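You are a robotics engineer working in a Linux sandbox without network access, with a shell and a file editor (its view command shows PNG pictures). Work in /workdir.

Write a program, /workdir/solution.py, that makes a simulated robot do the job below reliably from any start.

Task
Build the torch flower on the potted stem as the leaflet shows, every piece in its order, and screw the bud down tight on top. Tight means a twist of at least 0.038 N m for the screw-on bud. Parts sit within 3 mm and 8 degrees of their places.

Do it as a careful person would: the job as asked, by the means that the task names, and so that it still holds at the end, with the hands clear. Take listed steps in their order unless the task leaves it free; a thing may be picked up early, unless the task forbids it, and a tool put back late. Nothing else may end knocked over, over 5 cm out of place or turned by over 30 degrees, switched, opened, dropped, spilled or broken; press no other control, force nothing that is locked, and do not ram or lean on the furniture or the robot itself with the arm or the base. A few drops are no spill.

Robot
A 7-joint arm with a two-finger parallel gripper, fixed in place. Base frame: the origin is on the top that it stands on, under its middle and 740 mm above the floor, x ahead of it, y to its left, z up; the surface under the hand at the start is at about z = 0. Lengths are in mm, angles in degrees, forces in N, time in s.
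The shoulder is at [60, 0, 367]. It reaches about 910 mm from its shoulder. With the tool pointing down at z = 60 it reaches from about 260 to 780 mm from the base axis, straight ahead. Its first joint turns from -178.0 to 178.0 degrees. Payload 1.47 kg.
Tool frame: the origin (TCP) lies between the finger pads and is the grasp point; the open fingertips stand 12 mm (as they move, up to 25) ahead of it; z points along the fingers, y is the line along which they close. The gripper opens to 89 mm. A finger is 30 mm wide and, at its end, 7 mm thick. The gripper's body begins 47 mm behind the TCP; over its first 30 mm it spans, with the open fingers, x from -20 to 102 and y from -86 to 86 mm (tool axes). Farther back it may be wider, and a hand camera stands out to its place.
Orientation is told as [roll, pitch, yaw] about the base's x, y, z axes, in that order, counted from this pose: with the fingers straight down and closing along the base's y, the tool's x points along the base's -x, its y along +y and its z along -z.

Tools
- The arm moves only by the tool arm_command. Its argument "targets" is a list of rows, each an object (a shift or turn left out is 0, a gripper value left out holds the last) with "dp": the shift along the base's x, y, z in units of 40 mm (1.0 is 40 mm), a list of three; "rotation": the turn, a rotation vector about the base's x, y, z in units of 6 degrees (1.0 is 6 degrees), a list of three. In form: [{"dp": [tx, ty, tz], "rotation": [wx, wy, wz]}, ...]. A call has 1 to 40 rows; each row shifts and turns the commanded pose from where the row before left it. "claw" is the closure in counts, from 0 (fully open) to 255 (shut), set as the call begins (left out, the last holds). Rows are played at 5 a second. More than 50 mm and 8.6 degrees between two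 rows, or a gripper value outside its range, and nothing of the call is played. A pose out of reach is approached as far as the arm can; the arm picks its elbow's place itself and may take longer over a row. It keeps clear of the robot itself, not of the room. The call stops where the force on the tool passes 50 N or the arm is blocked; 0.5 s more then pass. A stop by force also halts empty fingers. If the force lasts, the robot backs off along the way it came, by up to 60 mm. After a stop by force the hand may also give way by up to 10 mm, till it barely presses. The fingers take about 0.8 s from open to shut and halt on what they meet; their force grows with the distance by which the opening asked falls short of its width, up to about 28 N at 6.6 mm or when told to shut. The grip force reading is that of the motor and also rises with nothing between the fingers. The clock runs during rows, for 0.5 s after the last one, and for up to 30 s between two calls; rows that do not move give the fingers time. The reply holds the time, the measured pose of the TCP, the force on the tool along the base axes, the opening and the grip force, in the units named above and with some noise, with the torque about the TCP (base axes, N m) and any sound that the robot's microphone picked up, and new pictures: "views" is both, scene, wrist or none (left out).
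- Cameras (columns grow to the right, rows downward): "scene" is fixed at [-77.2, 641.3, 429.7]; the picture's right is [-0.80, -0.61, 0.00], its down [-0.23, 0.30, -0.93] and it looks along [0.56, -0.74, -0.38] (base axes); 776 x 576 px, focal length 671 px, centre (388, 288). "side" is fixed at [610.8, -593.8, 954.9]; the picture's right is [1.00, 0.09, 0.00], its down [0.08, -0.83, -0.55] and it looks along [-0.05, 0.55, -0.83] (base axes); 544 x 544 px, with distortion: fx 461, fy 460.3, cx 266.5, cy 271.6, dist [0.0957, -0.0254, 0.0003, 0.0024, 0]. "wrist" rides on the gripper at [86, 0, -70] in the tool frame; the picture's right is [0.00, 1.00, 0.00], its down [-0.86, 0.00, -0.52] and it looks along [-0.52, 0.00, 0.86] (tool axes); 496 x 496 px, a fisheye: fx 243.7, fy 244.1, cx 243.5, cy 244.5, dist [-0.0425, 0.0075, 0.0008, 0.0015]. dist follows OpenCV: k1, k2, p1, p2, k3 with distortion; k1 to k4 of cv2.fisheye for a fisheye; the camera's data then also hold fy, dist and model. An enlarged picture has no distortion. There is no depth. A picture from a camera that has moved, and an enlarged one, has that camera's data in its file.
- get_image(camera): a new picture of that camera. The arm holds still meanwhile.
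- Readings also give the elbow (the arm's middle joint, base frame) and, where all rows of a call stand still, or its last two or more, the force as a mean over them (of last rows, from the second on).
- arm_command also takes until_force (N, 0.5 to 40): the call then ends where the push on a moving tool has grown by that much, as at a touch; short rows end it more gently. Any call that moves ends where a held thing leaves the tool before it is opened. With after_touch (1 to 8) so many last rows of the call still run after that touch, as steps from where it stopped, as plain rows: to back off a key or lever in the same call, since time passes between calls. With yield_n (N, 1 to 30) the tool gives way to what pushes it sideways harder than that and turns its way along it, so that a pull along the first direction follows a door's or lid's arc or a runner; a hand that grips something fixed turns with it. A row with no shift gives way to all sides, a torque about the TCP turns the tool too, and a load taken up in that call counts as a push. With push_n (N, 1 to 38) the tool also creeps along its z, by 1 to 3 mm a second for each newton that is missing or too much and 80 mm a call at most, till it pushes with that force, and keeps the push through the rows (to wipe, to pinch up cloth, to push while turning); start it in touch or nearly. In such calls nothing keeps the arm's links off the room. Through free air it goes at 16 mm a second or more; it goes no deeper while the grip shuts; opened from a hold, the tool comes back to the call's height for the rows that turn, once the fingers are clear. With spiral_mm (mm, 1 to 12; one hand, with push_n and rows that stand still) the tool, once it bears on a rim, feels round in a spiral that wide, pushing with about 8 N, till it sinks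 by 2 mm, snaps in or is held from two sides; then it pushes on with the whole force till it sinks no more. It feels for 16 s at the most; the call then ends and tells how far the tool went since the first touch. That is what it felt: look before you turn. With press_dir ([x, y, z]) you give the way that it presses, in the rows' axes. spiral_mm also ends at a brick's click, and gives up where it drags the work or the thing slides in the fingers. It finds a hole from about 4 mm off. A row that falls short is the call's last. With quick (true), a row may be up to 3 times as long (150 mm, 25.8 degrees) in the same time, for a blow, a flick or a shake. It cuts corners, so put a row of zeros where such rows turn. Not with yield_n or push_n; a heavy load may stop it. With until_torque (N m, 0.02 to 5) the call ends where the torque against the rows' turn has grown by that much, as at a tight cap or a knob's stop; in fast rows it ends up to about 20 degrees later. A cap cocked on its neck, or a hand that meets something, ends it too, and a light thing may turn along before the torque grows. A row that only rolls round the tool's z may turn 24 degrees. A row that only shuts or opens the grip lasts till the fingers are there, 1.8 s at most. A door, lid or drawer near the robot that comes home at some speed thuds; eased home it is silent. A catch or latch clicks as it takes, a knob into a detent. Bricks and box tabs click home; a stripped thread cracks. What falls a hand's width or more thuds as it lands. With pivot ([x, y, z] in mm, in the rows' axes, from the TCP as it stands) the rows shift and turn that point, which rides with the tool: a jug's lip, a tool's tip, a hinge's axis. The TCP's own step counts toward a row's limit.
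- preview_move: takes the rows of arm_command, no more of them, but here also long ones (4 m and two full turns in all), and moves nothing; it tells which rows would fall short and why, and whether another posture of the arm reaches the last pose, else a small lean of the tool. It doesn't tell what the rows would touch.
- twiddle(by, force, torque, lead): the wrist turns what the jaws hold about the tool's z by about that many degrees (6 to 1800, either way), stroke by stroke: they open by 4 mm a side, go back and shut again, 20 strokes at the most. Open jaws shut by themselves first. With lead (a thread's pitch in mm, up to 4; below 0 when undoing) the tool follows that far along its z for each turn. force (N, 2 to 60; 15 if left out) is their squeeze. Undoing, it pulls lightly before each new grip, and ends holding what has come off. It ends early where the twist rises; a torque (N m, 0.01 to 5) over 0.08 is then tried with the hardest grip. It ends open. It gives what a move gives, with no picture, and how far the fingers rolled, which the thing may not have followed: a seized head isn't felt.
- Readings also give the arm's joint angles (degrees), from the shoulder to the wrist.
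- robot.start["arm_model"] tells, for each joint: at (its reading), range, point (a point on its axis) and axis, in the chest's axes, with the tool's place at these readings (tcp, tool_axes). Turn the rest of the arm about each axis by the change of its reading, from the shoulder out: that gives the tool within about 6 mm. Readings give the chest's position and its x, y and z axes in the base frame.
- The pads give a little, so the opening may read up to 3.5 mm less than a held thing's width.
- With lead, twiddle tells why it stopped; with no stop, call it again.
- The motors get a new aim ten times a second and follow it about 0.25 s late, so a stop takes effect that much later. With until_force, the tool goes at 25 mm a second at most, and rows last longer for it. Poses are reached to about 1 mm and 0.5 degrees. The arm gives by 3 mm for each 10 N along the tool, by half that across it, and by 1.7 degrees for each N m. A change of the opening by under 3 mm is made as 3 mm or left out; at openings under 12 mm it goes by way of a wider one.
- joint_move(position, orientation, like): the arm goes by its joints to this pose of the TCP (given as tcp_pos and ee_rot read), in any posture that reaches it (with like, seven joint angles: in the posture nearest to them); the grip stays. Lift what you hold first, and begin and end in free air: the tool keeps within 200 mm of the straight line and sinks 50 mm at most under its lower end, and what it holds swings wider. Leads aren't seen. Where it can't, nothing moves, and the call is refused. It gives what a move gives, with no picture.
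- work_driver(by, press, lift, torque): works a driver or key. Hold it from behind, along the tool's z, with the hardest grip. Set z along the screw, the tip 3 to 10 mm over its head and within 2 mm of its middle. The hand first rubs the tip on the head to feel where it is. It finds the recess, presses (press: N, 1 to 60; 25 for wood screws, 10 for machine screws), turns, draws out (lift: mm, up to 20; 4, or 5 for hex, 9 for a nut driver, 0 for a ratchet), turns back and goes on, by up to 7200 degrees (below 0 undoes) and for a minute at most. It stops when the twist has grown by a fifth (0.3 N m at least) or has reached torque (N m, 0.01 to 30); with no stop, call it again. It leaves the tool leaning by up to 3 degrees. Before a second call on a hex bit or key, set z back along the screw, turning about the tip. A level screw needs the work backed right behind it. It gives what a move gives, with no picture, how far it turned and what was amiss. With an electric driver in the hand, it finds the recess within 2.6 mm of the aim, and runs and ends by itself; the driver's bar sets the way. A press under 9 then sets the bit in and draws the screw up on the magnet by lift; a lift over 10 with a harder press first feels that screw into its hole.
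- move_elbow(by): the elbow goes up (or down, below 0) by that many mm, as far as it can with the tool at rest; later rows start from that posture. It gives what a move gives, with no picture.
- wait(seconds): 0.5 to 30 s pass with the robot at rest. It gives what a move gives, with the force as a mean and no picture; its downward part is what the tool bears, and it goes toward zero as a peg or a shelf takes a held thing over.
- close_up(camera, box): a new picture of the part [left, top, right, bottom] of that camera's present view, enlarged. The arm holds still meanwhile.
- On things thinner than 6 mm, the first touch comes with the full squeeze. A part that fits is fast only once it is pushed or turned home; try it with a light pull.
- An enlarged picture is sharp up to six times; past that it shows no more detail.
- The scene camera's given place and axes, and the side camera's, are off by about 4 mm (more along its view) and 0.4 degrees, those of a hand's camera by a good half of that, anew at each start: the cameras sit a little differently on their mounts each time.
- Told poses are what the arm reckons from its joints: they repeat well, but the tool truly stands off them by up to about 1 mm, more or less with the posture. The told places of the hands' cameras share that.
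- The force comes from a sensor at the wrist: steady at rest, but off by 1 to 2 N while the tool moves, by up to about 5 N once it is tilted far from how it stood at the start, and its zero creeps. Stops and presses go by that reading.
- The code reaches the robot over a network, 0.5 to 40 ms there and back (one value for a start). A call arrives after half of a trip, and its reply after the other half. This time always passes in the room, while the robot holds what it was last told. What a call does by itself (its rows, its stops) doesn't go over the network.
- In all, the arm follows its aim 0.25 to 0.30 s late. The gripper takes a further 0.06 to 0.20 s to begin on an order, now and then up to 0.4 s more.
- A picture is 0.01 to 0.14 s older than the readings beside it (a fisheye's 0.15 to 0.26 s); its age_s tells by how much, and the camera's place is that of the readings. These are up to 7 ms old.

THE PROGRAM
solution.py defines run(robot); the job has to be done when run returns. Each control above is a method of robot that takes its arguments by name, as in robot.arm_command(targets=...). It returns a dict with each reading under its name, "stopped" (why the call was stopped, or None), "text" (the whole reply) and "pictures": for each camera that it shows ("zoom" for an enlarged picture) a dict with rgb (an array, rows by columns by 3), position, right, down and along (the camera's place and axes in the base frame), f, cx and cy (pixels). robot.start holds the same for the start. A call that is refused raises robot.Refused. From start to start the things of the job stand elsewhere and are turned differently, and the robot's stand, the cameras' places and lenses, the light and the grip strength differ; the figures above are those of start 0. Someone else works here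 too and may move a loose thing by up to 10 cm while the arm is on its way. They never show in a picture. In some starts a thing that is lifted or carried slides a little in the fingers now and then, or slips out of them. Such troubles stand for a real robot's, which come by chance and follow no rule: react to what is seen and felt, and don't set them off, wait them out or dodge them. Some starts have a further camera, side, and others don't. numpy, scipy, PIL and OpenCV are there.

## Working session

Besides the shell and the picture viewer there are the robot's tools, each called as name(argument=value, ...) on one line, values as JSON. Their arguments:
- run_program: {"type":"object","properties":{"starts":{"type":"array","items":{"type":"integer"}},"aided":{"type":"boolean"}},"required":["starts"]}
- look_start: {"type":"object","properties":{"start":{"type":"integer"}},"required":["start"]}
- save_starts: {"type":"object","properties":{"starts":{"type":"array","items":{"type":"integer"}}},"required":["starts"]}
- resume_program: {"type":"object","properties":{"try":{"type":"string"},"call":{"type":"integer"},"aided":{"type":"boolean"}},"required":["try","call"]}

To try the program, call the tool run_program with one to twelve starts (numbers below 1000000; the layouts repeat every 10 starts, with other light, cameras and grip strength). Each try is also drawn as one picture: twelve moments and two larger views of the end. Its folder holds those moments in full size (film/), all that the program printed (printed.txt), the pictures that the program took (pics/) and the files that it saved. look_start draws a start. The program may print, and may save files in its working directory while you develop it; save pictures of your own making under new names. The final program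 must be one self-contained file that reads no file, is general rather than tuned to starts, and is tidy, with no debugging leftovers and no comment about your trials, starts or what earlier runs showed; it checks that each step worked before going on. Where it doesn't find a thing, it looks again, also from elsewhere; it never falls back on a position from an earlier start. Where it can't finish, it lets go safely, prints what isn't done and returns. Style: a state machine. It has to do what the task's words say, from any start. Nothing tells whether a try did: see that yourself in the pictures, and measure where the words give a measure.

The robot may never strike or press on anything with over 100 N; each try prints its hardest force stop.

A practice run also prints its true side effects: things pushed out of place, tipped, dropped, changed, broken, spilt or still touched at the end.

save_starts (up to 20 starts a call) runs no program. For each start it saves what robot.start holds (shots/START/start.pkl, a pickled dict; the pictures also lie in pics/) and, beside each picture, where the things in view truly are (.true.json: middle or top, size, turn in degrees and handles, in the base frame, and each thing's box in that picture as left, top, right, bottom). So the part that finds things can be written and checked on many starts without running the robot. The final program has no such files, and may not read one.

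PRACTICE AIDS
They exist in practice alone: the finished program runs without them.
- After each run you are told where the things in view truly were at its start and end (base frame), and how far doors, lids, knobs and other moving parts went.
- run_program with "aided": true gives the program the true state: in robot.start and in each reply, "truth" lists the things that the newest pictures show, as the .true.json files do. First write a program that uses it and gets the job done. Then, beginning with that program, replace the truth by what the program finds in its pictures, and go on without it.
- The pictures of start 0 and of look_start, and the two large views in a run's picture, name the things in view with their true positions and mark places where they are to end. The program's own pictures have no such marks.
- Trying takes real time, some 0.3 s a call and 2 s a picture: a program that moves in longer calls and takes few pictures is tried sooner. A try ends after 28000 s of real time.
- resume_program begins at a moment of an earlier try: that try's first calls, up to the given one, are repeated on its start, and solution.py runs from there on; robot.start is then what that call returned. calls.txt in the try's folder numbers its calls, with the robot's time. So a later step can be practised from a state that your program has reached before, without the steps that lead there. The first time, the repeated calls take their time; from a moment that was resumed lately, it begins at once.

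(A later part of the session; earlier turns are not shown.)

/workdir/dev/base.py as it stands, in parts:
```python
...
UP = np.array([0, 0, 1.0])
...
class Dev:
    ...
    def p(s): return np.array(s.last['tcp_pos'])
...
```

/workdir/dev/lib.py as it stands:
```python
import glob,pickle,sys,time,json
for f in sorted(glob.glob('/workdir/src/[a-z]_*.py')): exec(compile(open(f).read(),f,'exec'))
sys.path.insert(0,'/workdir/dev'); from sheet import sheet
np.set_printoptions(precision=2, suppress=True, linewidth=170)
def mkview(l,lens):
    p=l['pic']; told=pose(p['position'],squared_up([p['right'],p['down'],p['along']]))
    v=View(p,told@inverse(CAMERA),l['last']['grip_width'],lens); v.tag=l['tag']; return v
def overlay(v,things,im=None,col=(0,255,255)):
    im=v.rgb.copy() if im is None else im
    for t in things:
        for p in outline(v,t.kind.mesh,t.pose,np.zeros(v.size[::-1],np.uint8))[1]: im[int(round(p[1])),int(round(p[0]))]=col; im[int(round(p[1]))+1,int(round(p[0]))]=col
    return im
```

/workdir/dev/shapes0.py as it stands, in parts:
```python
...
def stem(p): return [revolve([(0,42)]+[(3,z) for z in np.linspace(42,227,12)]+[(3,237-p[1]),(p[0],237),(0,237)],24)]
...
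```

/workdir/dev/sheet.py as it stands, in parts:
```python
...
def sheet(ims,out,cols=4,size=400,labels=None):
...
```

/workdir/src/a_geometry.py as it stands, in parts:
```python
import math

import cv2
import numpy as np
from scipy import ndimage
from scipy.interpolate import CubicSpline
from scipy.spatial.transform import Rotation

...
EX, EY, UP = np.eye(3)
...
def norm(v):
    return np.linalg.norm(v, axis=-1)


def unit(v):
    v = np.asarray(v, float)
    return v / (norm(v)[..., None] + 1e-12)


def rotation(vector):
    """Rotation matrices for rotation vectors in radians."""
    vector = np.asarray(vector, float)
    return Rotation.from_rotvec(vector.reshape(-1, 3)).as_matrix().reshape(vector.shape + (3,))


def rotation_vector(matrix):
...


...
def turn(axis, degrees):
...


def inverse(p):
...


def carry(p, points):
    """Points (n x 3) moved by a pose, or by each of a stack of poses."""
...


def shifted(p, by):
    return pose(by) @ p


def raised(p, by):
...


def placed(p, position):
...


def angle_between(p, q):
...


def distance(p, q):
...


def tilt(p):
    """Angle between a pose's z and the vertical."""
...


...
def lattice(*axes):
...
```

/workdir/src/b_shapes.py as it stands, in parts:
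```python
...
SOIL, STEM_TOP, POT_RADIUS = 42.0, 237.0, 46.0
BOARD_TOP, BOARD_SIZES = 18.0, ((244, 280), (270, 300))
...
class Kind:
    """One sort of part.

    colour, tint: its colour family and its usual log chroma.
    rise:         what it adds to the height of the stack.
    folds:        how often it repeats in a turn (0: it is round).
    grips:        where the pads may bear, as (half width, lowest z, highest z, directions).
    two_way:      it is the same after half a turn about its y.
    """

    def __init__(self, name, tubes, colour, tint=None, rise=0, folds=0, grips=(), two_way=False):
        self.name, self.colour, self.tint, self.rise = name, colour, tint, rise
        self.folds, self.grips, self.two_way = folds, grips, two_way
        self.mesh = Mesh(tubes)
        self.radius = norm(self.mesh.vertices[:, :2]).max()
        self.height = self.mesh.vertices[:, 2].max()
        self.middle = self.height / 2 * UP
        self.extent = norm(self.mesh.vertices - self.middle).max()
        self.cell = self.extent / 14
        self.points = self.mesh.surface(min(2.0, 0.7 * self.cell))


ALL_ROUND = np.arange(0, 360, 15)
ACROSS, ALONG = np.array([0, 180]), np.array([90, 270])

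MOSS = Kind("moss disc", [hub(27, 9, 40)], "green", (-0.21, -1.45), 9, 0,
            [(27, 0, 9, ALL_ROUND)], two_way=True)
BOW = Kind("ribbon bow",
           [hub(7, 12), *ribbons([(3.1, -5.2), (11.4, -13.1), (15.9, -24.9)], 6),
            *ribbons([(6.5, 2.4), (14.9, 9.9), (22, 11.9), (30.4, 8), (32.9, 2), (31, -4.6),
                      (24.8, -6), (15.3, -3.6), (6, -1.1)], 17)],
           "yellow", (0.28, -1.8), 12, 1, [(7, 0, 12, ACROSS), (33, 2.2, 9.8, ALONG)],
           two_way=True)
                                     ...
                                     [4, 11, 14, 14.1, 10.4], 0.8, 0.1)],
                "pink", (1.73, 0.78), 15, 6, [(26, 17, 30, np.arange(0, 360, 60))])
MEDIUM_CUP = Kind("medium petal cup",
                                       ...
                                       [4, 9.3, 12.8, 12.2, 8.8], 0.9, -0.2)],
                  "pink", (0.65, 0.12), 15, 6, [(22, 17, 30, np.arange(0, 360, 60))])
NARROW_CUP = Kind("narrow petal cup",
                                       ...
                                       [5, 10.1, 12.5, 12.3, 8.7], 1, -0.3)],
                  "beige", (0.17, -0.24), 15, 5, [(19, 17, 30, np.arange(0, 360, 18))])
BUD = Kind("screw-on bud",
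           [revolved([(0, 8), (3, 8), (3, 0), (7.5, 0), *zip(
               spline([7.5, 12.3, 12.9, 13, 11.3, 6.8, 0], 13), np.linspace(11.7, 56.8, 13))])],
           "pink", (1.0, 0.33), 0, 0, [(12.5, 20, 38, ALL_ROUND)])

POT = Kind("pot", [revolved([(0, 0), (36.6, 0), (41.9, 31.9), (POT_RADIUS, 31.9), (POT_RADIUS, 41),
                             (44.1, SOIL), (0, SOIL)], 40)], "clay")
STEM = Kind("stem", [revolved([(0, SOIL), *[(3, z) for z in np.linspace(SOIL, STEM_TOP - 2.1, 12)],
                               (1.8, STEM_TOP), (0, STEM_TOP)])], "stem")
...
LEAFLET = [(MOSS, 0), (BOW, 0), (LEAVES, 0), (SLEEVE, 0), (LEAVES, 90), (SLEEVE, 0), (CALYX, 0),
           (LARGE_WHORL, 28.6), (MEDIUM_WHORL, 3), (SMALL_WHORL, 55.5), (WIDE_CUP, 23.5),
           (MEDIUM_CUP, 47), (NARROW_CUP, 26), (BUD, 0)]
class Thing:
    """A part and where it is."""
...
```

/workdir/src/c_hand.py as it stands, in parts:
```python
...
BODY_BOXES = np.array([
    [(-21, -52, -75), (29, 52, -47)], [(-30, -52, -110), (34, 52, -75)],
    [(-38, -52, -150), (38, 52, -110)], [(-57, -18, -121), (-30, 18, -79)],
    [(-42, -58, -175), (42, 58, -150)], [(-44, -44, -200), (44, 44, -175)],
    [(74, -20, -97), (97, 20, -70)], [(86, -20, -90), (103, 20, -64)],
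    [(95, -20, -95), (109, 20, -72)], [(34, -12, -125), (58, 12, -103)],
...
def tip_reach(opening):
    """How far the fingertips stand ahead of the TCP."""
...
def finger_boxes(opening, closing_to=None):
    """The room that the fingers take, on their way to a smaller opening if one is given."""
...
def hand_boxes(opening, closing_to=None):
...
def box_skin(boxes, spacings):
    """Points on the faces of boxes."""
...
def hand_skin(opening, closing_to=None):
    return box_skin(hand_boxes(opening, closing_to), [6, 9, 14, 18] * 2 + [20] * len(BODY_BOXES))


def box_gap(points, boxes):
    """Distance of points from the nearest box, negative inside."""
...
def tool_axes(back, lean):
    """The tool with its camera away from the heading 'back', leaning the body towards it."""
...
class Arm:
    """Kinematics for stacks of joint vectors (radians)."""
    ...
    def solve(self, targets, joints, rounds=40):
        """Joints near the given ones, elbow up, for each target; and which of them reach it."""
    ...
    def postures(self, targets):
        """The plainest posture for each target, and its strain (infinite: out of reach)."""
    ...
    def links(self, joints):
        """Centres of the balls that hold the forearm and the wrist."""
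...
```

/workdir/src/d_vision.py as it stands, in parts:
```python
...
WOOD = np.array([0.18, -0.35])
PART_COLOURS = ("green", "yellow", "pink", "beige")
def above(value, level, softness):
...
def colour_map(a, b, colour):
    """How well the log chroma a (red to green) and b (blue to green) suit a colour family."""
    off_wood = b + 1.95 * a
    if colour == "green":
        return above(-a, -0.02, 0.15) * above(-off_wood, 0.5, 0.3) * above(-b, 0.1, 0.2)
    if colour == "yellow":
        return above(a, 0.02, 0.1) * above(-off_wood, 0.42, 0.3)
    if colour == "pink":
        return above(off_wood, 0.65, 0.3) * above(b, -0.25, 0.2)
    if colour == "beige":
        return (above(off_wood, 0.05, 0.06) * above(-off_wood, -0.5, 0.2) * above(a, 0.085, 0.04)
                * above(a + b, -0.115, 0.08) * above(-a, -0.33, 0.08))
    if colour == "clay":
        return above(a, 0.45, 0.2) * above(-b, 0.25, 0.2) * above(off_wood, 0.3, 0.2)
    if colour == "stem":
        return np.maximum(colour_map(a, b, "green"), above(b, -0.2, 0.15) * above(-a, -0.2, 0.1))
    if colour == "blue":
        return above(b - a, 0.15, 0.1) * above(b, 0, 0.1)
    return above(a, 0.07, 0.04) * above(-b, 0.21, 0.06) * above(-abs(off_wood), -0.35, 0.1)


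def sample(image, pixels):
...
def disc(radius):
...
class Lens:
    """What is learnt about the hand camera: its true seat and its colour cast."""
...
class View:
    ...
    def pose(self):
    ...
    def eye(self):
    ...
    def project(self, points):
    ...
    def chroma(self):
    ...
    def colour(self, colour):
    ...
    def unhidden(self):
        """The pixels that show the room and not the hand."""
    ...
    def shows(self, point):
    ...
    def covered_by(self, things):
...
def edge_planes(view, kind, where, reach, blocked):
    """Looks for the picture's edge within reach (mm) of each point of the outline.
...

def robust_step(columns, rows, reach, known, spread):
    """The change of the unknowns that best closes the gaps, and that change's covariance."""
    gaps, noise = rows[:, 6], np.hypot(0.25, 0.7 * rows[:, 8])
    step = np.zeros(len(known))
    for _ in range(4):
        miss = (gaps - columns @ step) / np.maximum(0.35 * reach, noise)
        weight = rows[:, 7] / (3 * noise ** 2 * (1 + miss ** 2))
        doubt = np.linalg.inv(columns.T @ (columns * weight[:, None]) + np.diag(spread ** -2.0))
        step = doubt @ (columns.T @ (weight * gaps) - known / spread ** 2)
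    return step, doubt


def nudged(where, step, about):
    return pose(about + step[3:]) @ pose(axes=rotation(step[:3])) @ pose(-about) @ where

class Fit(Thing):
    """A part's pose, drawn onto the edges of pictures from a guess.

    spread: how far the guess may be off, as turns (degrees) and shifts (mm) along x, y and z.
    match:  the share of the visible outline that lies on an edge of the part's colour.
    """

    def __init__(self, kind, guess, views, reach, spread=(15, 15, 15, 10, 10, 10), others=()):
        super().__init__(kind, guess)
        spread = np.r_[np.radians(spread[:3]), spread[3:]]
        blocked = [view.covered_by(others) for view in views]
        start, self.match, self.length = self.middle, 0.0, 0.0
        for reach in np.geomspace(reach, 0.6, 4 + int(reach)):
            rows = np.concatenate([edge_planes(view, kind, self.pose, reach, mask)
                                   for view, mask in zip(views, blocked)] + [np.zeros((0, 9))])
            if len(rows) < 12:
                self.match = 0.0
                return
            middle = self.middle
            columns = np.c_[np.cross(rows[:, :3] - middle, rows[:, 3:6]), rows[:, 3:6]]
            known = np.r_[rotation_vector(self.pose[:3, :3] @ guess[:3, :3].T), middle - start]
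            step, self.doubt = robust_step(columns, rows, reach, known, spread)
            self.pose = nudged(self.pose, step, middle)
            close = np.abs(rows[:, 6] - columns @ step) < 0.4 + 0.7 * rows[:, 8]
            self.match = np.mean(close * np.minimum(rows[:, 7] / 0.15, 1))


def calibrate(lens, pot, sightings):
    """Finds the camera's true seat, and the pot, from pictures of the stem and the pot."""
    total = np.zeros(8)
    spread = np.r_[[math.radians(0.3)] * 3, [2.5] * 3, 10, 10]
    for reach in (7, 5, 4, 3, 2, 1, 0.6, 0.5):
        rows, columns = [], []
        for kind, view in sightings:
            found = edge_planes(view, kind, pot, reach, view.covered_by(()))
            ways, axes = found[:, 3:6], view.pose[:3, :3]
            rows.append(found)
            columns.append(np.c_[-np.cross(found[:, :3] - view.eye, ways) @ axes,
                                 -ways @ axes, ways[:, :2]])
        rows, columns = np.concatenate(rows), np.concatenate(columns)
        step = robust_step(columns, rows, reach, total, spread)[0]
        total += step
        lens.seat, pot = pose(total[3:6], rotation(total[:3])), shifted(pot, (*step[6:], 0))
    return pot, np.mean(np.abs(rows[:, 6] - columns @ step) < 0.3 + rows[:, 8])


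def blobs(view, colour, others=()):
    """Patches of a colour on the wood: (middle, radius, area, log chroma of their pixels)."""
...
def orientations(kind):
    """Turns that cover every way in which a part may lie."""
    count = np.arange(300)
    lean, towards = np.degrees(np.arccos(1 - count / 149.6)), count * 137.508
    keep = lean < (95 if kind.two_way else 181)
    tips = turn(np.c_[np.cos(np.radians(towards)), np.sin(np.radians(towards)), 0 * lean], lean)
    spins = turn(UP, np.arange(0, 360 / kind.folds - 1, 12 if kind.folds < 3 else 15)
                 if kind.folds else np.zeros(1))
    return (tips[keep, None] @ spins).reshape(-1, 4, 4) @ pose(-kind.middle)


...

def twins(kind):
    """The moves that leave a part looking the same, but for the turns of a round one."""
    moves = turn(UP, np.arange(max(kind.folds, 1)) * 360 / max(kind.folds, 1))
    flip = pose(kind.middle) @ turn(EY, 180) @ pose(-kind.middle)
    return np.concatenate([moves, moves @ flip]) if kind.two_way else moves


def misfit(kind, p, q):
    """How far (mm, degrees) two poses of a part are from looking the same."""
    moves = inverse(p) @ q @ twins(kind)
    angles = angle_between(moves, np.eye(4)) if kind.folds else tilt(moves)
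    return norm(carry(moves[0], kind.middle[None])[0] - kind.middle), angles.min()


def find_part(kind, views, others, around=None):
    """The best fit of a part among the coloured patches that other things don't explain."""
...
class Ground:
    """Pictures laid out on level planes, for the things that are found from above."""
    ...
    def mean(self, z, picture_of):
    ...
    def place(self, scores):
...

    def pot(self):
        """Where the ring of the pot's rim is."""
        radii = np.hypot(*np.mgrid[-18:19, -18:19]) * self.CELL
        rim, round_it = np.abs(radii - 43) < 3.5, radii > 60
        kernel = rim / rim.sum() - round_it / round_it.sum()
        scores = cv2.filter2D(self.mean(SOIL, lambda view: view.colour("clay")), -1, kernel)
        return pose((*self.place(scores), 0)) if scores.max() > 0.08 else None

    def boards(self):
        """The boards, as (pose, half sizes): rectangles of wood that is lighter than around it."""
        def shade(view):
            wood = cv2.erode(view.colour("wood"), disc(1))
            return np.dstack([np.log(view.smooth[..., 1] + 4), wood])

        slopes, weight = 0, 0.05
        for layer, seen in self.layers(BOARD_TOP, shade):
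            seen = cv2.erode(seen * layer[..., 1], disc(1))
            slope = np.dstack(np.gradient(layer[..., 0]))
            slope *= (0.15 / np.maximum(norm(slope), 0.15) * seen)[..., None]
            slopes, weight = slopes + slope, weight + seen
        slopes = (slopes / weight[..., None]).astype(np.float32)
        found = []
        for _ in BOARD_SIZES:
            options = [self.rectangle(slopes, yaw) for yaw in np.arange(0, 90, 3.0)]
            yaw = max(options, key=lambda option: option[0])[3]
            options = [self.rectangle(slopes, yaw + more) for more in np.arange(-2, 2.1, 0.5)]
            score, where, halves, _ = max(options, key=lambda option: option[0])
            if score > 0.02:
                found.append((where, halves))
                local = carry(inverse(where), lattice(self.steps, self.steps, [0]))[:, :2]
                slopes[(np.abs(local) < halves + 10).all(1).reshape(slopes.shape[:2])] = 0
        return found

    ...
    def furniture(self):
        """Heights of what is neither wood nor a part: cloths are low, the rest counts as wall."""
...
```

```bash
cd /workdir; python3 - <<'EOF'
import re
s=open('src/d_vision.py').read()
a=s.index('class Fit(Thing):'); b=s.index('def calibrate(')
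s=s[:a]+'''class Fit(Thing):
    """A part's pose, drawn onto the edges of pictures from a guess.

    spread: how far the guess may be off, as turns (degrees) and shifts (mm) along the frame's axes.
    match:  the share of the visible outline that lies on an edge of the part's colour.
    Each of several pictures may be off by a little shift of its own, as the arm's readings are.
    """

    def __init__(self, kind, guess, views, reach, spread=(15, 15, 15, 10, 10, 10), others=(),
                 frame=np.eye(4)):
        super().__init__(kind, guess)
        start, axes, self.match = self.middle, frame[:3, :3], 0.0
        slack = [0.2 + norm(start - view.eye) / 1000 if views[1:] else 0.01 for view in views]
        spread = np.r_[np.radians(spread[:3]), spread[3:], np.repeat(slack, 3)]
        blocked, shifts = [view.covered_by(others) for view in views], np.zeros((len(views), 3))
        for reach in np.geomspace(reach, 0.6, 4 + int(reach)):
            found = [edge_planes(view, kind, shifted(self.pose, shift), reach, mask)
                     for view, shift, mask in zip(views, shifts, blocked)]
            if sum(map(len, found)) < 12:
                self.match = 0.0
                return
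            rows, middle = np.concatenate(found), self.middle
            columns = np.c_[np.cross(rows[:, :3] - middle, rows[:, 3:6]) @ axes, rows[:, 3:6] @ axes,
                            block_diag(*(edges[:, 3:6] for edges in found))]
            known = np.r_[rotation_vector(self.pose[:3, :3] @ guess[:3, :3].T) @ axes,
                          (middle - start) @ axes, shifts.ravel()]
            step = robust_step(columns, rows, reach, known, spread)
            self.pose = (pose(middle + axes @ step[3:6], rotation(axes @ step[:3]))
                         @ shifted(self.pose, -middle))
            shifts += step[6:].reshape(-1, 3)
            close = np.abs(rows[:, 6] - columns @ step) < 0.4 + 0.7 * rows[:, 8]
            self.match = np.mean(close * np.minimum(rows[:, 7] / 0.15, 1))


'''+s[b:]
a=s.index('def robust_step('); b=s.index('class Fit(Thing):')
s=s[:a]+'''def robust_step(columns, rows, reach, known, spread):
    """The change of the unknowns that best closes the gaps, heeding what is known of them."""
    gaps, noise = rows[:, 6], np.hypot(0.25, 0.7 * rows[:, 8])
    step = np.zeros(len(known))
    for _ in range(4):
        miss = (gaps - columns @ step) / np.maximum(0.35 * reach, noise)
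        weight = rows[:, 7] / (3 * noise ** 2 * (1 + miss ** 2))
        step = np.linalg.solve(columns.T @ (columns * weight[:, None]) + np.diag(spread ** -2.0),
                               columns.T @ (weight * gaps) - known / spread ** 2)
    return step


'''+s[b:]
s=s.replace("step = robust_step(columns, rows, reach, total, spread)[0]","step = robust_step(columns, rows, reach, total, spread)")
a=s.index('    def pot(self):'); b=s.index('    def boards(self):')
s=s[:a]+'''    def pots(self):
        """The likeliest places of the ring of the pot's rim."""
        radii = np.hypot(*np.mgrid[-18:19, -18:19]) * self.CELL
        rim, round_it = np.abs(radii - 43) < 3.5, (radii > 60) | (radii < 25)
        kernel = rim / rim.sum() - round_it / round_it.sum()
        scores = cv2.filter2D(self.mean(SOIL, lambda view: view.colour("clay")), -1, kernel)
        for _ in range(4):
            best = np.unravel_index(scores.argmax(), scores.shape)
            yield pose((*self.place(scores), 0))
            cv2.circle(scores, best[::-1], 12, -1, -1)

'''+s[b:]
open('src/d_vision.py','w').write(s)
s=open('src/a_geometry.py').read()
s=s.replace("from scipy.spatial","from scipy.linalg import block_diag\nfrom scipy.spatial")
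open('src/a_geometry.py','w').write(s)
EOF
cat > dev/t10.py <<'EOF'
exec(open('/workdir/dev/lib.py').read())
for s in map(int,sys.argv[1:]):
    D=pickle.load(open(f'runs/009_start{s}/log.pkl','rb')); lens=Lens(); V=[mkview(l,lens) for l in D['log']]
    S=[v for v in V if v.tag=='survey']; T=[v for v in V if v.tag=='tile']
    c=np.concatenate([v.chroma()[(v.colour('wood')*v.unhidden())>.5] for v in S]); lens.cast=np.median(c,0)-WOOD
    for v in S: v.maps.clear()
    t0=time.time(); G=Ground(S); tp=[t for t in D['known'] if 'pot' in t['name']][0]
    fs=[Fit(POT,p,[v for v in T if v.shows(p[:3,3]+[0,0,30])],5,(.01,.01,.01,10,10,.01)) for p in G.pots()]; f=max(fs,key=lambda f:f.match)
    pot2,q=calibrate(lens,f.pose,[(STEM if v.tag=='tip' else POT,v) for v in V if v.tag in('tip','pot')][:6]+[(POT,v) for v in T if v.shows(f.middle)])
    print(s,'pot',np.array([f.match for f in fs]),pot2[:2,3]-tp['centre'][:2],'yaw',tp['yaw'],round(q,2),lens.cast,'t',round(time.time()-t0,1)); t0=time.time()
    B=G.boards()
    things=[Thing(POT,pot2),Thing(STEM,pot2)]; out=[]
    for k in sorted([k for k,_ in LEAFLET],key=lambda k:-k.extent):
        t0=time.time(); f=find_part(k,T,things)
        if f is None: out.append(f'{k.name} MISSING'); continue
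        things.append(f); t=min([t for t in D['known'] if t['name']==k.name],key=lambda t:norm(t['centre']-f.middle))
        ti=tilt(f.pose); et=min(abs(ti-t['tilt']),abs(180-ti-t['tilt'])) if k.two_way else abs(ti-t['tilt']); e=norm(t['centre']-f.middle)
        out.append(f"{k.name[:8]} {f.match:.2f}"+(f" e{e:.0f}/{et:.0f}" if e>4.5 or et>3 else '')+(f' {time.time()-t0:.0f}s' if time.time()-t0>2.5 else ''))
    print('  ','; '.join(out),flush=True)
    pickle.dump((G.furniture(),B,[(t.kind.name,t.pose) for t in things]),open(f'dev/scene{s}.pkl','wb'))
EOF
export OMP_NUM_THREADS=1; (python3 dev/t10.py 20 21 22 23 24 > /tmp/a.txt 2>&1 &  python3 dev/t10.py 25 26 27 28 29 > /tmp/b.txt 2>&1; wait); cat /tmp/a.txt /tmp/b.txt
```

```text
20 pot [0.97 0.09 0.06 0.1 ] [ 0.04 -0.33] yaw -132.0 0.99 [-0.04 -0.  ] t 1.7
   leaf pai 0.98; leaf pair MISSING; large wh 0.98; medium w 1.00; small wh 0.97; wide pet 1.00; ribbon b 0.74; medium p 0.94; screw-on 0.89; moss dis 1.00; narrow p 0.87 3s; calyx MISSING; stem sle 0.80 e110/88; stem sle 0.79 e106/70
21 pot [0.94 0.07 0.   0.13] [ 0.99 -0.4 ] yaw -27.0 0.98 [ 0.02 -0.03] t 1.4
   leaf pai 0.98; leaf pai 0.81; large wh 0.98; medium w 1.00; small wh 0.97; wide pet 1.00; ribbon bow MISSING; medium p 0.94; screw-on 0.94; moss disc MISSING; narrow p 0.73 e2/3; calyx 0.99; stem sle 0.98; stem sle 0.63 e210/40
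22 pot [0.78 0.06 0.   0.05] [-0.82 -0.46] yaw 106.0 0.94 [-0.01 -0.01] t 1.5
   leaf pai 0.97; leaf pair MISSING; large wh 0.99; medium w 0.94; small wh 0.95; wide pet 0.96; ribbon bow MISSING; medium p 0.95; screw-on 0.71 e2/10; moss dis 0.99; narrow p 0.79; calyx 0.97; stem sle 1.00; stem sle 0.98
23 pot [0.   0.06 0.   0.  ] [ -12.2  -363.52] yaw -162.0 0.47 [-0.01  0.  ] t 1.8
   leaf pai 0.93 e5/0; leaf pair MISSING; large wh 0.98 e8/0; medium w 0.98 e8/0; small whorl MISSING; wide pet 0.96 e8/0; ribbon bow MISSING; medium p 0.79 e7/1; screw-on bud MISSING; moss dis 0.95 e8/3; narrow p 0.72 e4/16 3s; calyx 0.93 e6/1; stem sle 0.73 e150/34; stem sle 0.70 e6/10
24 pot [0.76 0.05 0.   0.11] [-1.27 -0.2 ] yaw 89.0 0.87 [-0.02  0.  ] t 1.6
   leaf pai 0.99; leaf pai 0.86; large wh 0.99 e5/0; medium w 1.00; small wh 0.99; wide pet 0.96; ribbon b 0.92; medium p 0.90; screw-on bud MISSING; moss dis 0.98; narrow p 0.70 e6/6; calyx 0.98; stem sle 1.00; stem sleeve MISSING
25 pot [0.95 0.   0.   0.  ] [0.25 0.38] yaw 21.0 0.99 [ 0.02 -0.03] t 1.4
   leaf pai 0.99; leaf pai 0.77; large wh 0.99 3s; medium w 1.00; small wh 0.98; wide pet 0.99; ribbon bow MISSING; medium p 0.95; screw-on 0.97; moss dis 1.00; narrow p 0.80; calyx MISSING; stem sle 0.94; stem sle 0.62 e120/67
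26 pot [0.07 0.91 0.1  0.13] [-1.09  0.33] yaw -69.0 0.98 [ 0.   -0.01] t 1.9
   leaf pair MISSING; leaf pair MISSING; large wh 0.98; medium w 0.99; small wh 0.98; wide pet 0.98; ribbon bow MISSING; medium p 0.92; screw-on bud MISSING; moss dis 0.57 e222/51; narrow p 0.66 e4/12; calyx 0.95; stem sle 1.00; stem sle 1.00
27 pot [0.95 0.07 0.23 0.1 ] [ 0.13 -0.99] yaw -128.0 0.96 [ 0.01 -0.  ] t 1.6
   leaf pai 0.95; leaf pai 0.95; large wh 0.99; medium w 1.00; small wh 1.00; wide pet 0.99; ribbon b 0.58 e230/19; medium p 0.91; screw-on 1.00; moss disc MISSING; narrow p 0.86 e2/5; calyx 1.00; stem sle 1.00; stem sle 0.76
28 pot [0.86 0.   0.   0.06] [-0.07 -0.74] yaw 7.0 0.88 [0.02 0.02] t 1.8
   leaf pai 0.93; leaf pair MISSING; large wh 1.00; medium w 1.00; small wh 0.98; wide pet 0.97; ribbon bow MISSING; medium p 0.98; screw-on 0.89; moss dis 0.97; narrow p 0.76; calyx 0.97; stem sle 1.00; stem sle 0.70 e78/59
29 pot [0.82 0.   0.   0.  ] [0.11 1.29] yaw 123.0 0.94 [ 0.01 -0.01] t 1.3
   leaf pai 0.99; leaf pai 0.96; large wh 0.99; medium w 1.00; small whorl MISSING; wide pet 0.88; ribbon b 0.82; medium p 0.95; screw-on 0.98; moss dis 0.98; narrow petal cup MISSING; calyx 0.99; stem sle 1.00 e2/3; stem sle 0.91
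```

```bash
cd /workdir; cat > dev/t11.py <<'EOF'
exec(open('/workdir/dev/lib.py').read())
ims=[]
for s in map(int,sys.argv[1:]):
    D=pickle.load(open(f'runs/009_start{s}/log.pkl','rb')); lens=Lens(); V=[mkview(l,lens) for l in D['log']]
    S=[v for v in V if v.tag=='survey']; tp=np.array([t for t in D['known'] if 'pot' in t['name']][0]['centre'],float); tp[2]=42
    v=min(S,key=lambda v:norm(v.eye-tp)); ring=tp+43*turn(UP,np.arange(0,360,10))[:,:3,0]
    print(s,tp,np.median(sample(v.chroma(),v.project(ring)[None])[0],0),np.mean(sample(v.colour('clay'),v.project(ring)[None])),sample(v.chroma(),v.project(tp+[20,0,0])[None,None]))
    if s in(23,26): ims+=[v.rgb,np.dstack([v.colour('clay')*255]*3).astype(np.uint8)]
sheet(ims,'v/a.png',4,400)
EOF
python3 dev/t11.py 20 21 22 23 24 25 26 27 28 29
```

```text
20 [515. -67.  42.] [ 0.34 -0.3 ] 0.05532128 [[[-0.02 -0.06]]]
21 [445. -64.  42.] [ 0.38 -0.32] 0.2310335 [[[ 0.03 -0.1 ]]]
22 [390. 282.  42.] [ 0.32 -0.29] 0.08115432 [[[ 0.01 -0.07]]]
23 [ 276. -383.   42.] [ 0.37 -0.28] 0.090196416 [[[-0.   -0.06]]]
24 [393. 348.  42.] [ 0.21 -0.32] 0.011127324 [[[-0.08 -0.17]]]
25 [421. 270.  42.] [ 0.41 -0.33] 0.29963353 [[[ 0.03 -0.08]]]
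26 [ 346. -337.   42.] [ 0.36 -0.33] 0.16040275 [[[ 0.02 -0.09]]]
27 [ 502. -104.   42.] [ 0.39 -0.33] 0.23437701 [[[ 0.03 -0.09]]]
28 [417. 282.  42.] [ 0.37 -0.29] 0.2976289 [[[ 0.04 -0.07]]]
29 [ 341. -368.   42.] [ 0.39 -0.34] 0.19067761 [[[ 0.03 -0.1 ]]]
```

View /workdir/v/a.png

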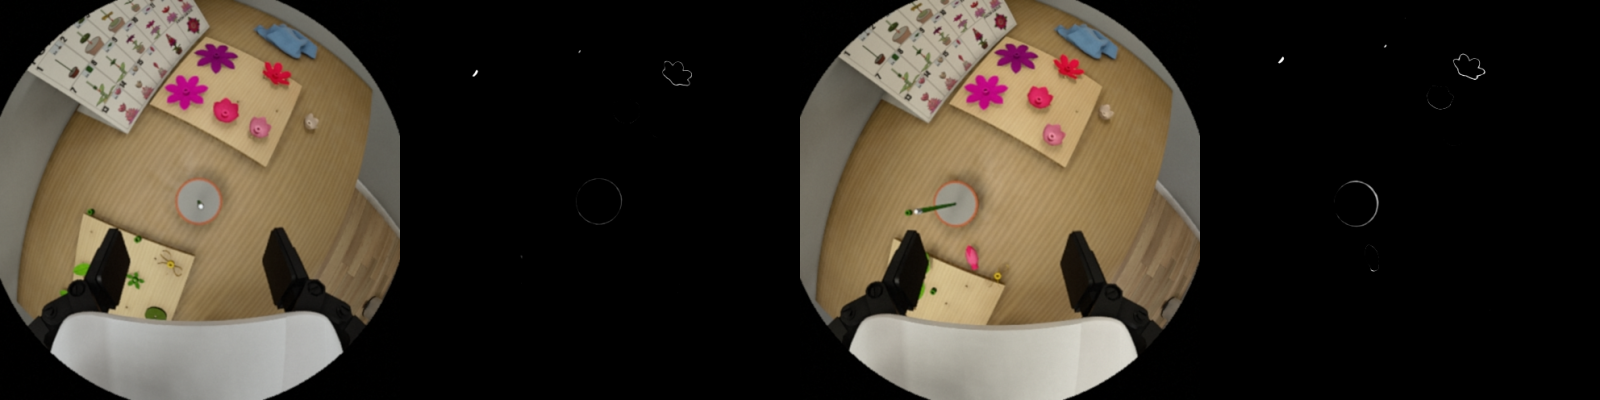

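```bash
cd /workdir; python3 - <<'EOF'
s=open('src/d_vision.py').read()
s=s.replace('''    if colour == "stem":''','''    if colour == "pot":
        soil = above(-abs(a + 0.02), -0.11, 0.06) * above(-abs(b + 0.06), -0.15, 0.08)
        return np.maximum(colour_map(a, b, "clay"), soil)
    if colour == "stem":''')
a=s.index('    def pots(self):'); b=s.index('    def boards(self):')
s=s[:a]+'''    def pots(self):
        """The likeliest places of the pot: a disc of its colours with wood around it."""
        radii = np.hypot(*np.mgrid[-18:19, -18:19]) * self.CELL
        inside, outside = (radii < POT_RADIUS) & (radii > 20), (radii > 56) & (radii < 72)
        kernel = inside / inside.sum() - 2 * outside / outside.sum()
        scores = cv2.filter2D(self.mean(SOIL, lambda view: view.colour("pot")), -1, kernel)
        for _ in range(4):
            best = np.unravel_index(scores.argmax(), scores.shape)
            yield pose((*self.place(scores), 0))
            cv2.circle(scores, best[::-1], 12, -1, -1)

'''+s[b:]
open('src/d_vision.py','w').write(s)
EOF
cat > dev/t11.py <<'EOF'
exec(open('/workdir/dev/lib.py').read())
K={k.name:k for k,_ in LEAFLET}
for s in map(int,sys.argv[1:]):
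    D=pickle.load(open(f'runs/009_start{s}/log.pkl','rb')); lens=Lens(); V=[mkview(l,lens) for l in D['log']]
    S=[v for v in V if v.tag=='survey']; tp=np.array([t for t in D['known'] if 'pot' in t['name']][0]['centre'],float); tp[2]=42
    c=np.concatenate([v.chroma()[(v.colour('wood')*v.unhidden())>.5] for v in S]); lens.cast=np.median(c,0)-WOOD
    for v in S: v.maps.clear()
    print(s,[int(norm(p[:2,3]-tp[:2])) for p in Ground(S).pots()],end=' ')
    B=[{c:blobs(v,c) for c in PART_COLOURS+('pot',)} for v in S]
    for t in D['known']:
        if t['name'] in K or 'pot' in t['name']:
            c=np.array(t['centre'],float); col=K[t['name']].colour if t['name'] in K else 'pot'
            if col=='pot': c[2]=42
            r=[any(norm(p[0][:2]-c[:2])<p[1]+25 for p in b[col]) for v,b in zip(S,B) if v.shows(c) and norm(v.eye[:2]-c[:2])<480]
            if sum(r)<len(r): print(t['name'][:8],f'{sum(r)}/{len(r)}',end='; ')
    print({c:sum(len(b[c]) for b in B) for c in B[0]})
EOF
python3 dev/t11.py 20 21 22 23 24 25 26 27 28 29; python3 - <<'EOF'
import pickle,numpy as np
A=[]
for s in range(20,30):
    for t in pickle.load(open(f'/workdir/runs/009_start{s}/log.pkl','rb'))['known']:
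        c=np.array(t['centre'])-[60,0,0]; A.append((t['name'],np.hypot(*c[:2]),np.degrees(np.arctan2(c[1],c[0]))))
for n in sorted({a[0] for a in A}):
    x=np.array([a[1:] for a in A if a[0]==n]); print(n,len(x),x.min(0).round(),x.max(0).round())
EOF
```

```text
20 [7, 867, 979, 953] {'green': 14, 'yellow': 8, 'pink': 18, 'beige': 27, 'pot': 23}
21 [8, 796, 919, 891] {'green': 13, 'yellow': 6, 'pink': 19, 'beige': 40, 'pot': 20}
22 [2, 908, 678, 811] {'green': 13, 'yellow': 8, 'pink': 19, 'beige': 22, 'pot': 31}
23 [8, 1109, 1127, 784] {'green': 16, 'yellow': 13, 'pink': 16, 'beige': 32, 'pot': 36}
24 [4, 723, 969, 690] {'green': 17, 'yellow': 11, 'pink': 16, 'beige': 56, 'pot': 29}
25 [5, 684, 907, 655] {'green': 15, 'yellow': 9, 'pink': 21, 'beige': 32, 'pot': 35}
26 [6, 611, 1112, 752] {'green': 11, 'yellow': 12, 'pink': 17, 'beige': 26, 'pot': 24}
27 [4, 990, 836, 962] {'green': 13, 'yellow': 10, 'pink': 19, 'beige': 42, 'pot': 27}
28 [5, 675, 921, 692] narrow p 1/2; {'green': 14, 'yellow': 6, 'pink': 21, 'beige': 45, 'pot': 46}
29 [8, 673, 1350, 677] {'green': 19, 'yellow': 21, 'pink': 12, 'beige': 29, 'pot': 33}
calyx 10 [246. -32.] [473.  84.]
greenery board 10 [241. -27.] [608.  88.]
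large whorl 10 [ 427. -102.] [809.  32.]
leaf pair 20 [187. -35.] [676. 102.]
medium petal cup 10 [258. -73.] [620.  25.]
medium whorl 10 [426. -83.] [689.  42.]
moss disc 10 [125. -28.] [655. 101.]
narrow petal cup 10 [162. -84.] [739.  16.]
ribbon bow 10 [235. -61.] [519. 101.]
screw-on bud 10 [250. -51.] [558.  68.]
small whorl 10 [ 300. -108.] [799.  23.]
stem sleeve 20 [223. -41.] [664. 101.]
torch flower leaflet 1 [598. -91.] [598. -91.]
weighted stem pot 10 [390. -61.] [482.  46.]
whorl board 8 [335. -93.] [690.  29.]
wide petal cup 10 [273. -90.] [673.  31.]
yellow t-shirt 5 [338.  40.] [379.  88.]
```

```bash
cd /workdir; python3 - <<'EOF'
import re
s=open('src/b_shapes.py').read()
s=s.replace("    grips:        where the pads may bear, as (half width, lowest z, highest z, directions).","    grip:         where the pads bear: (half width, lowest z, highest z, headings of the hand).")
s=s.replace("folds=0, grips=(), two_way","folds=0, grip=None, two_way").replace("self.folds, self.grips, self.two_way = folds, grips, two_way","self.folds, self.grip, self.two_way = folds, grip, two_way")
s=s.replace("ACROSS, ALONG = np.array([0, 180]), np.array([90, 270])\n","")
s=s.replace("[(7, 0, 12, ACROSS), (33, 2.2, 9.8, ALONG)]","(33.2, 2.2, 9.8, np.array([90, 270]))")
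s=s.replace("[(26, 17, 30, np.arange(0, 360, 60))]","(27.5, 21, 33, np.arange(0, 360, 60))")
s=s.replace("[(22, 17, 30, np.arange(0, 360, 60))]","(23.5, 21, 34, np.arange(0, 360, 60))")
s=s.replace("[(19, 17, 30, np.arange(0, 360, 18))]","(21, 21, 34, np.arange(18, 360, 36))")
s=s.replace("[(12.5, 20, 38, ALL_ROUND)]","(13.2, 20, 38, ALL_ROUND)")
s=re.sub(r"\[(\([\d.]+, 0, \d+, ALL_ROUND\))\]",r"\1",s)
open('src/b_shapes.py','w').write(s)
EOF
cat > src/e_plan.py <<'EOF'


# ---------------------------------------------------------------------------------------------
# Planning.  Each grasp is weighed at the part and at the stem together.
# ---------------------------------------------------------------------------------------------

LEANS = np.array([-60, -45, -30, -15, 0, 10, 20, 30, 38, 46, 55, 62, 70, 80, 90, 105, 120])
HEADINGS = np.arange(0, 360, 10)
APPROACH = 45.0
CARRY_LEVEL = STEM_TOP + 25


class Room:
    """The heights of all that the hand has to keep off, on a grid over the table."""

    CELL = Ground.CELL / 2

    def __init__(self, fixed, things=()):
        self.fixed, heights = fixed, fixed.copy()
        for thing in things:
            np.maximum.at(heights, self.cells(thing.points), thing.points[:, 2])
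        self.near = cv2.dilate(heights, disc(2))
        self.wide = cv2.dilate(heights, np.ones((17, 17)))
        self.widest = cv2.dilate(heights, np.ones((47, 47)))

    @classmethod
    def fixtures(cls, ground, things):
        """The grid for the furniture, the boards and the robot's own stand."""
        size = (2 * Ground.COUNT,) * 2
        steps = Ground.START + cls.CELL * np.arange(size[0])
        points = lattice(steps, steps, [0])
        heights = cv2.resize(ground.furniture(), size, interpolation=cv2.INTER_NEAREST).ravel()
        for middle, radius in [(0, 330)] + [(t.middle, t.kind.radius + 30) for t in things]:
            heights[(heights > 100) & (norm((points - middle)[:, :2]) < radius)] = 0
        for where, halves in ground.boards():
            inside = (np.abs(carry(inverse(where), points)[:, :2]) < halves).all(1)
            heights[inside] = np.maximum(heights[inside], BOARD_TOP)
        heights[(np.abs(points - (1, 43, 0))[:, :2] < (139, 177)).all(1)] = 104
        heights[norm(points - (60, 0, 0)) < 70] = 420
        heights[norm(points - (-90, 170, 0)) < 40] = 500
        return heights.reshape(size).astype(np.float32)

    def cells(self, points):
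        cells = ((points[..., :2] - Ground.START) / self.CELL + 0.5).astype(np.int32)
        cells = np.clip(cells, 0, len(self.fixed) - 1)
        return cells[..., 0], cells[..., 1]

    def gap(self, points, heights):
        """How high the lowest of each set of points is above what lies under it."""
        return (points[..., 2] - heights[self.cells(points)]).min(-1)

    def hand_gap(self, tools, skin):
        return np.concatenate([self.gap(carry(some, skin), self.near)
                               for some in np.array_split(tools, 1 + len(tools) // 400)])

    def clears_arm(self, arm, joints):
        return self.gap(arm.links(joints), self.widest) > 50


def stem_room(held, width):
    """How much stem may stand above the base of a held part before it meets the hand."""
    steps = np.arange(0, 210, 3.0)
    blocked = box_gap(carry(held, steps[:, None] * UP), BODY_BOXES) < 6.5
    blocked |= box_gap(carry(held, steps[:, None] * UP), finger_boxes(width)) < 4
    return np.where(blocked.any(-1), steps[blocked.argmax(-1)], steps[-1])


class Grasps:
    """All the ways to hold one kind of part: poses of the tool in the part's frame."""

    def __init__(self, kind):
        half, low, high, headings = kind.grip
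        self.width, self.opening = 2 * half, 2 * half + (9 if half < 10 else 12)
        self.skin = hand_skin(self.opening, self.width)
        middle, tip = (low + high) / 2 * UP, tip_reach(self.width)
        root = 7 * unit(kind.points * (1, 1, 0)) + 2.5 * UP
        solid = np.concatenate([root + share * (kind.points - root) for share in (0.4, 0.7, 1)])
        solid = solid[np.unique(np.round(solid / 1.7), axis=0, return_index=True)[1]]

        front = np.full((301, 301), -999.0)
        for (x0, y0, _), (x1, y1, z) in hand_boxes(self.opening, self.width + 1):
            patch = front[math.floor(x0) + 149:math.ceil(x1) + 152,
                          math.ceil(y0) + 150:math.floor(y1) + 151]
            np.maximum(patch, z, out=patch)

        found = []
        for lean, across in itertools.product(LEANS, (-10, -5, 0, 5, 10)):
            axes = tool_axes(headings, lean)
            local = carry(inverse(axes), solid - middle) + (across, 0, 0)
            x, y = np.moveaxis(np.round(local[..., :2]).astype(int) + 150, -1, 0)
            deepest = (front[x, y] - local[..., 2]).max(1) + 1.2
            for along in tip - np.array([-3, 0, 2.5, 4, 6, 9, 13, 19]):
                for k in np.flatnonzero(deepest < along + 2):
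                    spot = pose((across, 0, max(along, deepest[k])))
                    found.append((pose(middle) @ axes[k] @ inverse(spot), lean))
        poses, leans = (np.array(column) for column in zip(*found))

        heights = np.linspace(low, high, 40)
        x, _, z = np.moveaxis(carry(inverse(poses), heights[:, None] * UP), -1, 0)
        inside = np.minimum(np.minimum(15 - abs(x), tip - z), (11 - abs(x) + tip - z) / 1.4)
        contact = np.mean(np.clip(inside / 2, 0, 1), -1) * (high - low)
        keep = contact > 2.2
        self.poses, self.leans, self.contact = poses[keep], leans[keep], contact[keep]
        self.stem_room = np.concatenate([stem_room(inverse(some), self.width)
                                         for some in np.array_split(self.poses, 20)])


class Plan:
    """A grasp, with the tool's poses and the arm's postures at the part and at the stem."""

    def __init__(self, thing, grasps, pick, joints, home, stem_joints, cost):
        self.thing, self.grasps, self.cost = thing, grasps, cost
        self.pick, self.joints, self.home, self.stem_joints = pick, joints, home, stem_joints


class Planner:
    def __init__(self, arm):
        self.arm, self.grasps = arm, {}

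    def lifts(self, tools, rises, room):
        """Postures at the tools' poses from which they can rise, and the strain on the way."""
        joints, strain = self.arm.postures(tools)
        strain = np.where(room.clears_arm(self.arm, joints), strain, np.inf)
        higher = joints
        for share in (0.33, 0.67, 1):
            lower = higher
            higher, reached = self.arm.solve(raised(tools, rises * share), lower, 14)
            smooth = np.abs(higher - lower).max(-1) < 0.9
            strain = np.where(reached & smooth, np.maximum(strain, self.arm.strain(higher)), np.inf)
        return joints, strain

    def plans(self, thing, seats, room, stack_room, tried, on_stem=False):
        """Ways to bring a thing to any of the seats on the stem, the best first.

        room holds all but the thing itself; stack_room also leaves out the stem.
        tried are poses of the tool that have not worked.
        """
        kind, foot = thing.kind, seats[0, :3, 3]
        if kind not in self.grasps:
            self.grasps[kind] = Grasps(kind)
        grasps = self.grasps[kind]
        table = placed(tool_axes(HEADINGS[:, None], LEANS), foot + 25 * UP)
        table_joints, table_strain = self.lifts(table, np.array(CARRY_LEVEL - foot[2]), stack_room)

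        starts = thing.pose @ (flips(kind) if not on_stem else np.eye(4)[None])
        picks = (starts[:, None] @ grasps.poses).reshape(-1, 4, 4)
        index = np.tile(np.arange(len(grasps.poses)), len(starts))
        sideways = (seats @ grasps.poses[index, None])[..., :2, 1]
        backs = np.degrees(np.arctan2(-sideways[..., 0], sideways[..., 1]))
        cells = np.round(backs / 10).astype(int) % 36, np.searchsorted(LEANS, grasps.leans[index, None])
        choice = table_strain[cells].argmin(1)
        cells = cells[0][np.arange(len(index)), choice], cells[1][:, 0]

        drop = np.maximum(0, STEM_TOP - foot[2] - grasps.stem_room[index])
        fall = 0.04 if len(seats) > 9 else 0.12
        slope = np.degrees(np.arcsin(np.abs(picks[:, 2, 1]).clip(0, 1)))
        cost = (table_strain[cells] + 22 / grasps.contact[index] + fall * drop + (drop > 3)
                + ((180 - tilt(picks)) / 50) ** 2 + (slope / 15) ** 2
                + (grasps.leans[index] / 90) ** 2)
        cost[(tilt(picks) < 100) | (grasps.stem_room[index] < (25 if kind is not BUD else 0))] = np.inf
        if on_stem:
            cost[drop > 0] = np.inf
        for failed in tried:
            cost += 6 * np.exp(-(angle_between(picks, failed) / 35) ** 2) * (distance(picks, failed) < 40)

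        order = np.argsort(cost)[:np.isfinite(cost).sum()]
        found = []
        for batch in np.array_split(order, 1 + len(order) // 1200):
            if not len(batch) or (len(found) > 20 and cost[batch[0]] > min(p.cost for p in found)):
                break
            gaps = room.hand_gap(picks[batch], grasps.skin)
            batch, gaps = batch[gaps > 0.6], gaps[gaps > 0.6]
            ways = np.round(np.c_[picks[batch, :3, 2], picks[batch, :3, 1]] * 8)
            total = cost[batch] + 1.2 / gaps
            ranked = np.argsort(total)
            ranked = ranked[np.unique(ways[ranked], axis=0, return_index=True)[1]]
            batch, total = batch[ranked], total[ranked]
            if not len(batch):
                continue
            joints, strain = self.lifts(picks[batch], CARRY_LEVEL + 25 - picks[batch, 2, 3], room)
            homes = seats[choice[batch]] @ grasps.poses[index[batch]]
            short = 0.6 - stack_room.hand_gap(raised(homes, drop[batch]), grasps.skin)
            total += strain + fall * np.maximum(short, 0)
            for k in np.flatnonzero((total < 100) & (short < (0 if on_stem else 60))):
                i = batch[k]
                found.append(Plan(Thing(kind, starts[i // len(grasps.poses)]), grasps, picks[i], joints[k],
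                                  homes[k], table_joints[cells[0][i], cells[1][i]], total[k]))
        return sorted(found, key=lambda plan: plan.cost)
EOF
python3 - <<'EOF'
s=open('/workdir/src/d_vision.py').read()
a=s.index('def twins(kind):'); b=s.index('def misfit(')
s=s[:a]+'''def spins(kind):
    """The turns about the bore that leave a part looking the same."""
    count = kind.folds or 36
    return turn(UP, np.arange(count) * 360 / count)


def flips(kind):
    over = pose(kind.middle) @ turn(EY, 180) @ pose(-kind.middle)
    return np.array([np.eye(4), over][:1 + kind.two_way])


'''+s[b:]
s=s.replace("moves = inverse(p) @ q @ twins(kind)","moves = inverse(p) @ q @ (spins(kind)[:, None] @ flips(kind)).reshape(-1, 4, 4)")
s=s.replace('''    spins = turn(UP, np.arange(0, 360 / kind.folds - 1, 12 if kind.folds < 3 else 15)
                 if kind.folds else np.zeros(1))
    return (tips[keep, None] @ spins)''','''    yaws = np.arange(0, 360 / kind.folds - 1, 12 if kind.folds < 3 else 15) if kind.folds else [0]
    return (tips[keep, None] @ turn(UP, yaws))''')
open('/workdir/src/d_vision.py','w').write(s)
s=open('/workdir/src/a_geometry.py').read()
s=s.replace("import math\n","import itertools\nimport math\n").replace("from scipy import ndimage\n","")
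open('/workdir/src/a_geometry.py','w').write(s)
s=open('/workdir/src/c_hand.py').read()
s=s.replace('''    return box_skin(hand_boxes(opening, closing_to), [6, 9, 14, 18] * 2 + [20] * len(BODY_BOXES))''','''    """Points on the hand, with a margin round all but the fingers' ends."""
    margins = np.array([0, 1, 3, 4] * 2 + [5] * len(BODY_BOXES))[:, None, None] * [[-1], [1]]
    return box_skin(hand_boxes(opening, closing_to) + margins,
                    [6, 9, 14, 18] * 2 + [20] * len(BODY_BOXES))''')
open('/workdir/src/c_hand.py','w').write(s)
EOF
cat > dev/t12.py <<'EOF'
exec(open('/workdir/dev/lib.py').read())
K={k.name:k for k,_ in LEAFLET}; K['pot']=POT; K['stem']=STEM
P=None
for s in map(int,sys.argv[1:]):
    D=pickle.load(open(f'runs/009_start{s}/log.pkl','rb')); H,B,T=pickle.load(open(f'dev/scene{s}.pkl','rb'))
    T=[Thing(K[n],p) for n,p in T]; T=T[:2]+[t for t in T[2:] if any(u['name']==t.kind.name and norm(u['centre']-t.middle)<9 for u in D['known'])]
    class G: furniture=lambda:H; boards=lambda:B
    fixed=Room.fixtures(G,T); arm=Arm(D['start']); P=P or Planner(arm); P.arm=arm
    pot=T[0].pose; z=SOIL; stack=[T[0]]; loose=T[2:]; print(s,'pot',pot[:2,3])
    for k,yaw in LEAFLET:
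        seat=raised(pot,z if k is not BUD else 233)@turn(UP,yaw); z+=k.rise
        t=next((t for t in loose if t.kind is k),None)
        if t:
            loose.remove(t); t0=time.time(); seats=seat@spins(k if k is not BOW else MOSS)
            pl=P.plans(t,seats,Room(fixed,loose+stack+[T[1]]),Room(fixed,loose+stack),[])
            r=norm(t.middle[:2]-[60,0])
            if pl:
                p=pl[0]; g=inverse(p.thing.pose)@p.pick; i=np.argmin(np.abs(p.grasps.poses-g).sum((1,2)))
                print(f'  {k.name[:9]:9} r{r:.0f} t{tilt(t.pose):.0f} n{len(pl)} cost {p.cost:.1f} lean {p.grasps.leans[i]} wtilt {180-tilt(p.pick):.0f} con {p.grasps.contact[i]:.1f} drop {max(0,STEM_TOP-seat[2,3]-p.grasps.stem_room[i]):.0f}',np.degrees(p.joints).round().astype(int)[[2,3,4,5,6]],np.degrees(p.stem_joints).round().astype(int)[[2,3,4,5,6]],f'{time.time()-t0:.1f}s')
            else: print('  ',k.name,r,tilt(t.pose),'NO PLAN')
        stack.append(Thing(k,seat))
EOF
python3 dev/t12.py 20 24
```

```text
20 pot [515.04 -67.33]
  moss disc r201 t1 n33 cost 12.0 lean -30 wtilt 29 con 3.4 drop 81 [  0 155  -1  36  -1] [ 0 97  1 69  1] 3.4s
  ribbon bo r268 t1 n6 cost 11.0 lean -15 wtilt 16 con 5.3 drop 120 [  0 155 -11  23  -5] [  0 115   1  47   1] 0.7s
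  leaf pair r456 t33 n80 cost 5.8 lean -45 wtilt 29 con 9.5 drop 0 [  0 127  71  30  89] [ 0 75  1 93  1] 0.8s
  large who r790 t0 n21 cost 5.3 lean -30 wtilt 30 con 5.0 drop 0 [   0   46  -33   37 -116] [ 0 97  1 79  1] 1.0s
  medium wh r673 t0 n68 cost 6.5 lean 10 wtilt 10 con 5.9 drop 12 [   0   56    9   62 -129] [  0 122  -8  50 149] 0.9s
  small who r746 t0 n1 cost 9.9 lean 10 wtilt 10 con 2.3 drop 0 [  0  48   2  49 -13] [  0 121  -7  52 149] 0.8s
  wide peta r653 t0 n31 cost 1.9 lean 0 wtilt 0 con 12.0 drop 0 [ 0 79  0 46 24] [   0  129    0   43 -148] 1.1s
  medium pe r568 t0 n35 cost 1.8 lean 0 wtilt 0 con 13.0 drop 0 [  0 103  -1  34  81] [  0 128   0  45 122] 1.1s
  narrow pe r590 t2 n39 cost 1.9 lean 0 wtilt 2 con 13.0 drop 0 [ 0 95 -2 38 93] [  0 127   0  48  92] 1.4s
   screw-on bud 392.1940589522238 87.44591677229214 NO PLAN
24 pot [391.73 347.8 ]
   moss disc 237.75514807334744 1.0065740622163362 NO PLAN
   ribbon bow 234.5046172893434 22.935088288737717 NO PLAN
  leaf pair r501 t29 n79 cost 13.8 lean -30 wtilt 18 con 4.8 drop 51 [   0  115  -37   30 -130] [ 0 92  7 72  9] 0.7s
  stem slee r510 t1 n84 cost 5.8 lean -30 wtilt 29 con 9.5 drop 40 [ 0 79 -2 73 -4] [ 0 91 -2 75 -2] 3.1s
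   leaf pair 446.80322285221206 40.820334622131476 NO PLAN
   calyx 314.61329042416173 0.8361924575077709 NO PLAN
  large who r783 t0 n20 cost 5.2 lean -30 wtilt 30 con 5.2 drop 0 [ -1  57  33  28 124] [ 0 97 15 76 22] 0.6s
  medium wh r635 t0 n39 cost 6.5 lean 0 wtilt 0 con 5.6 drop 12 [ 0 82  0 43 17] [  0 125   0  40  56] 0.6s
  small who r731 t1 n2 cost 9.6 lean 10 wtilt 9 con 2.3 drop 0 [ 0 56  1 45 -8] [  0 134  -6  27  22] 0.6s
  wide peta r662 t7 n28 cost 2.0 lean 0 wtilt 7 con 12.0 drop 0 [ 0 61  0 62 28] [  0 124   0  44  26] 0.7s
  medium pe r573 t1 n34 cost 1.8 lean 0 wtilt 1 con 13.0 drop 0 [   0  103    1   35 -122] [  0 123   0  46  56] 0.6s
  narrow pe r630 t49 n30 cost 2.9 lean 55 wtilt 12 con 13.0 drop 0 [  0  66   1  63 131] [  0  98 -41  90 142] 0.6s
```

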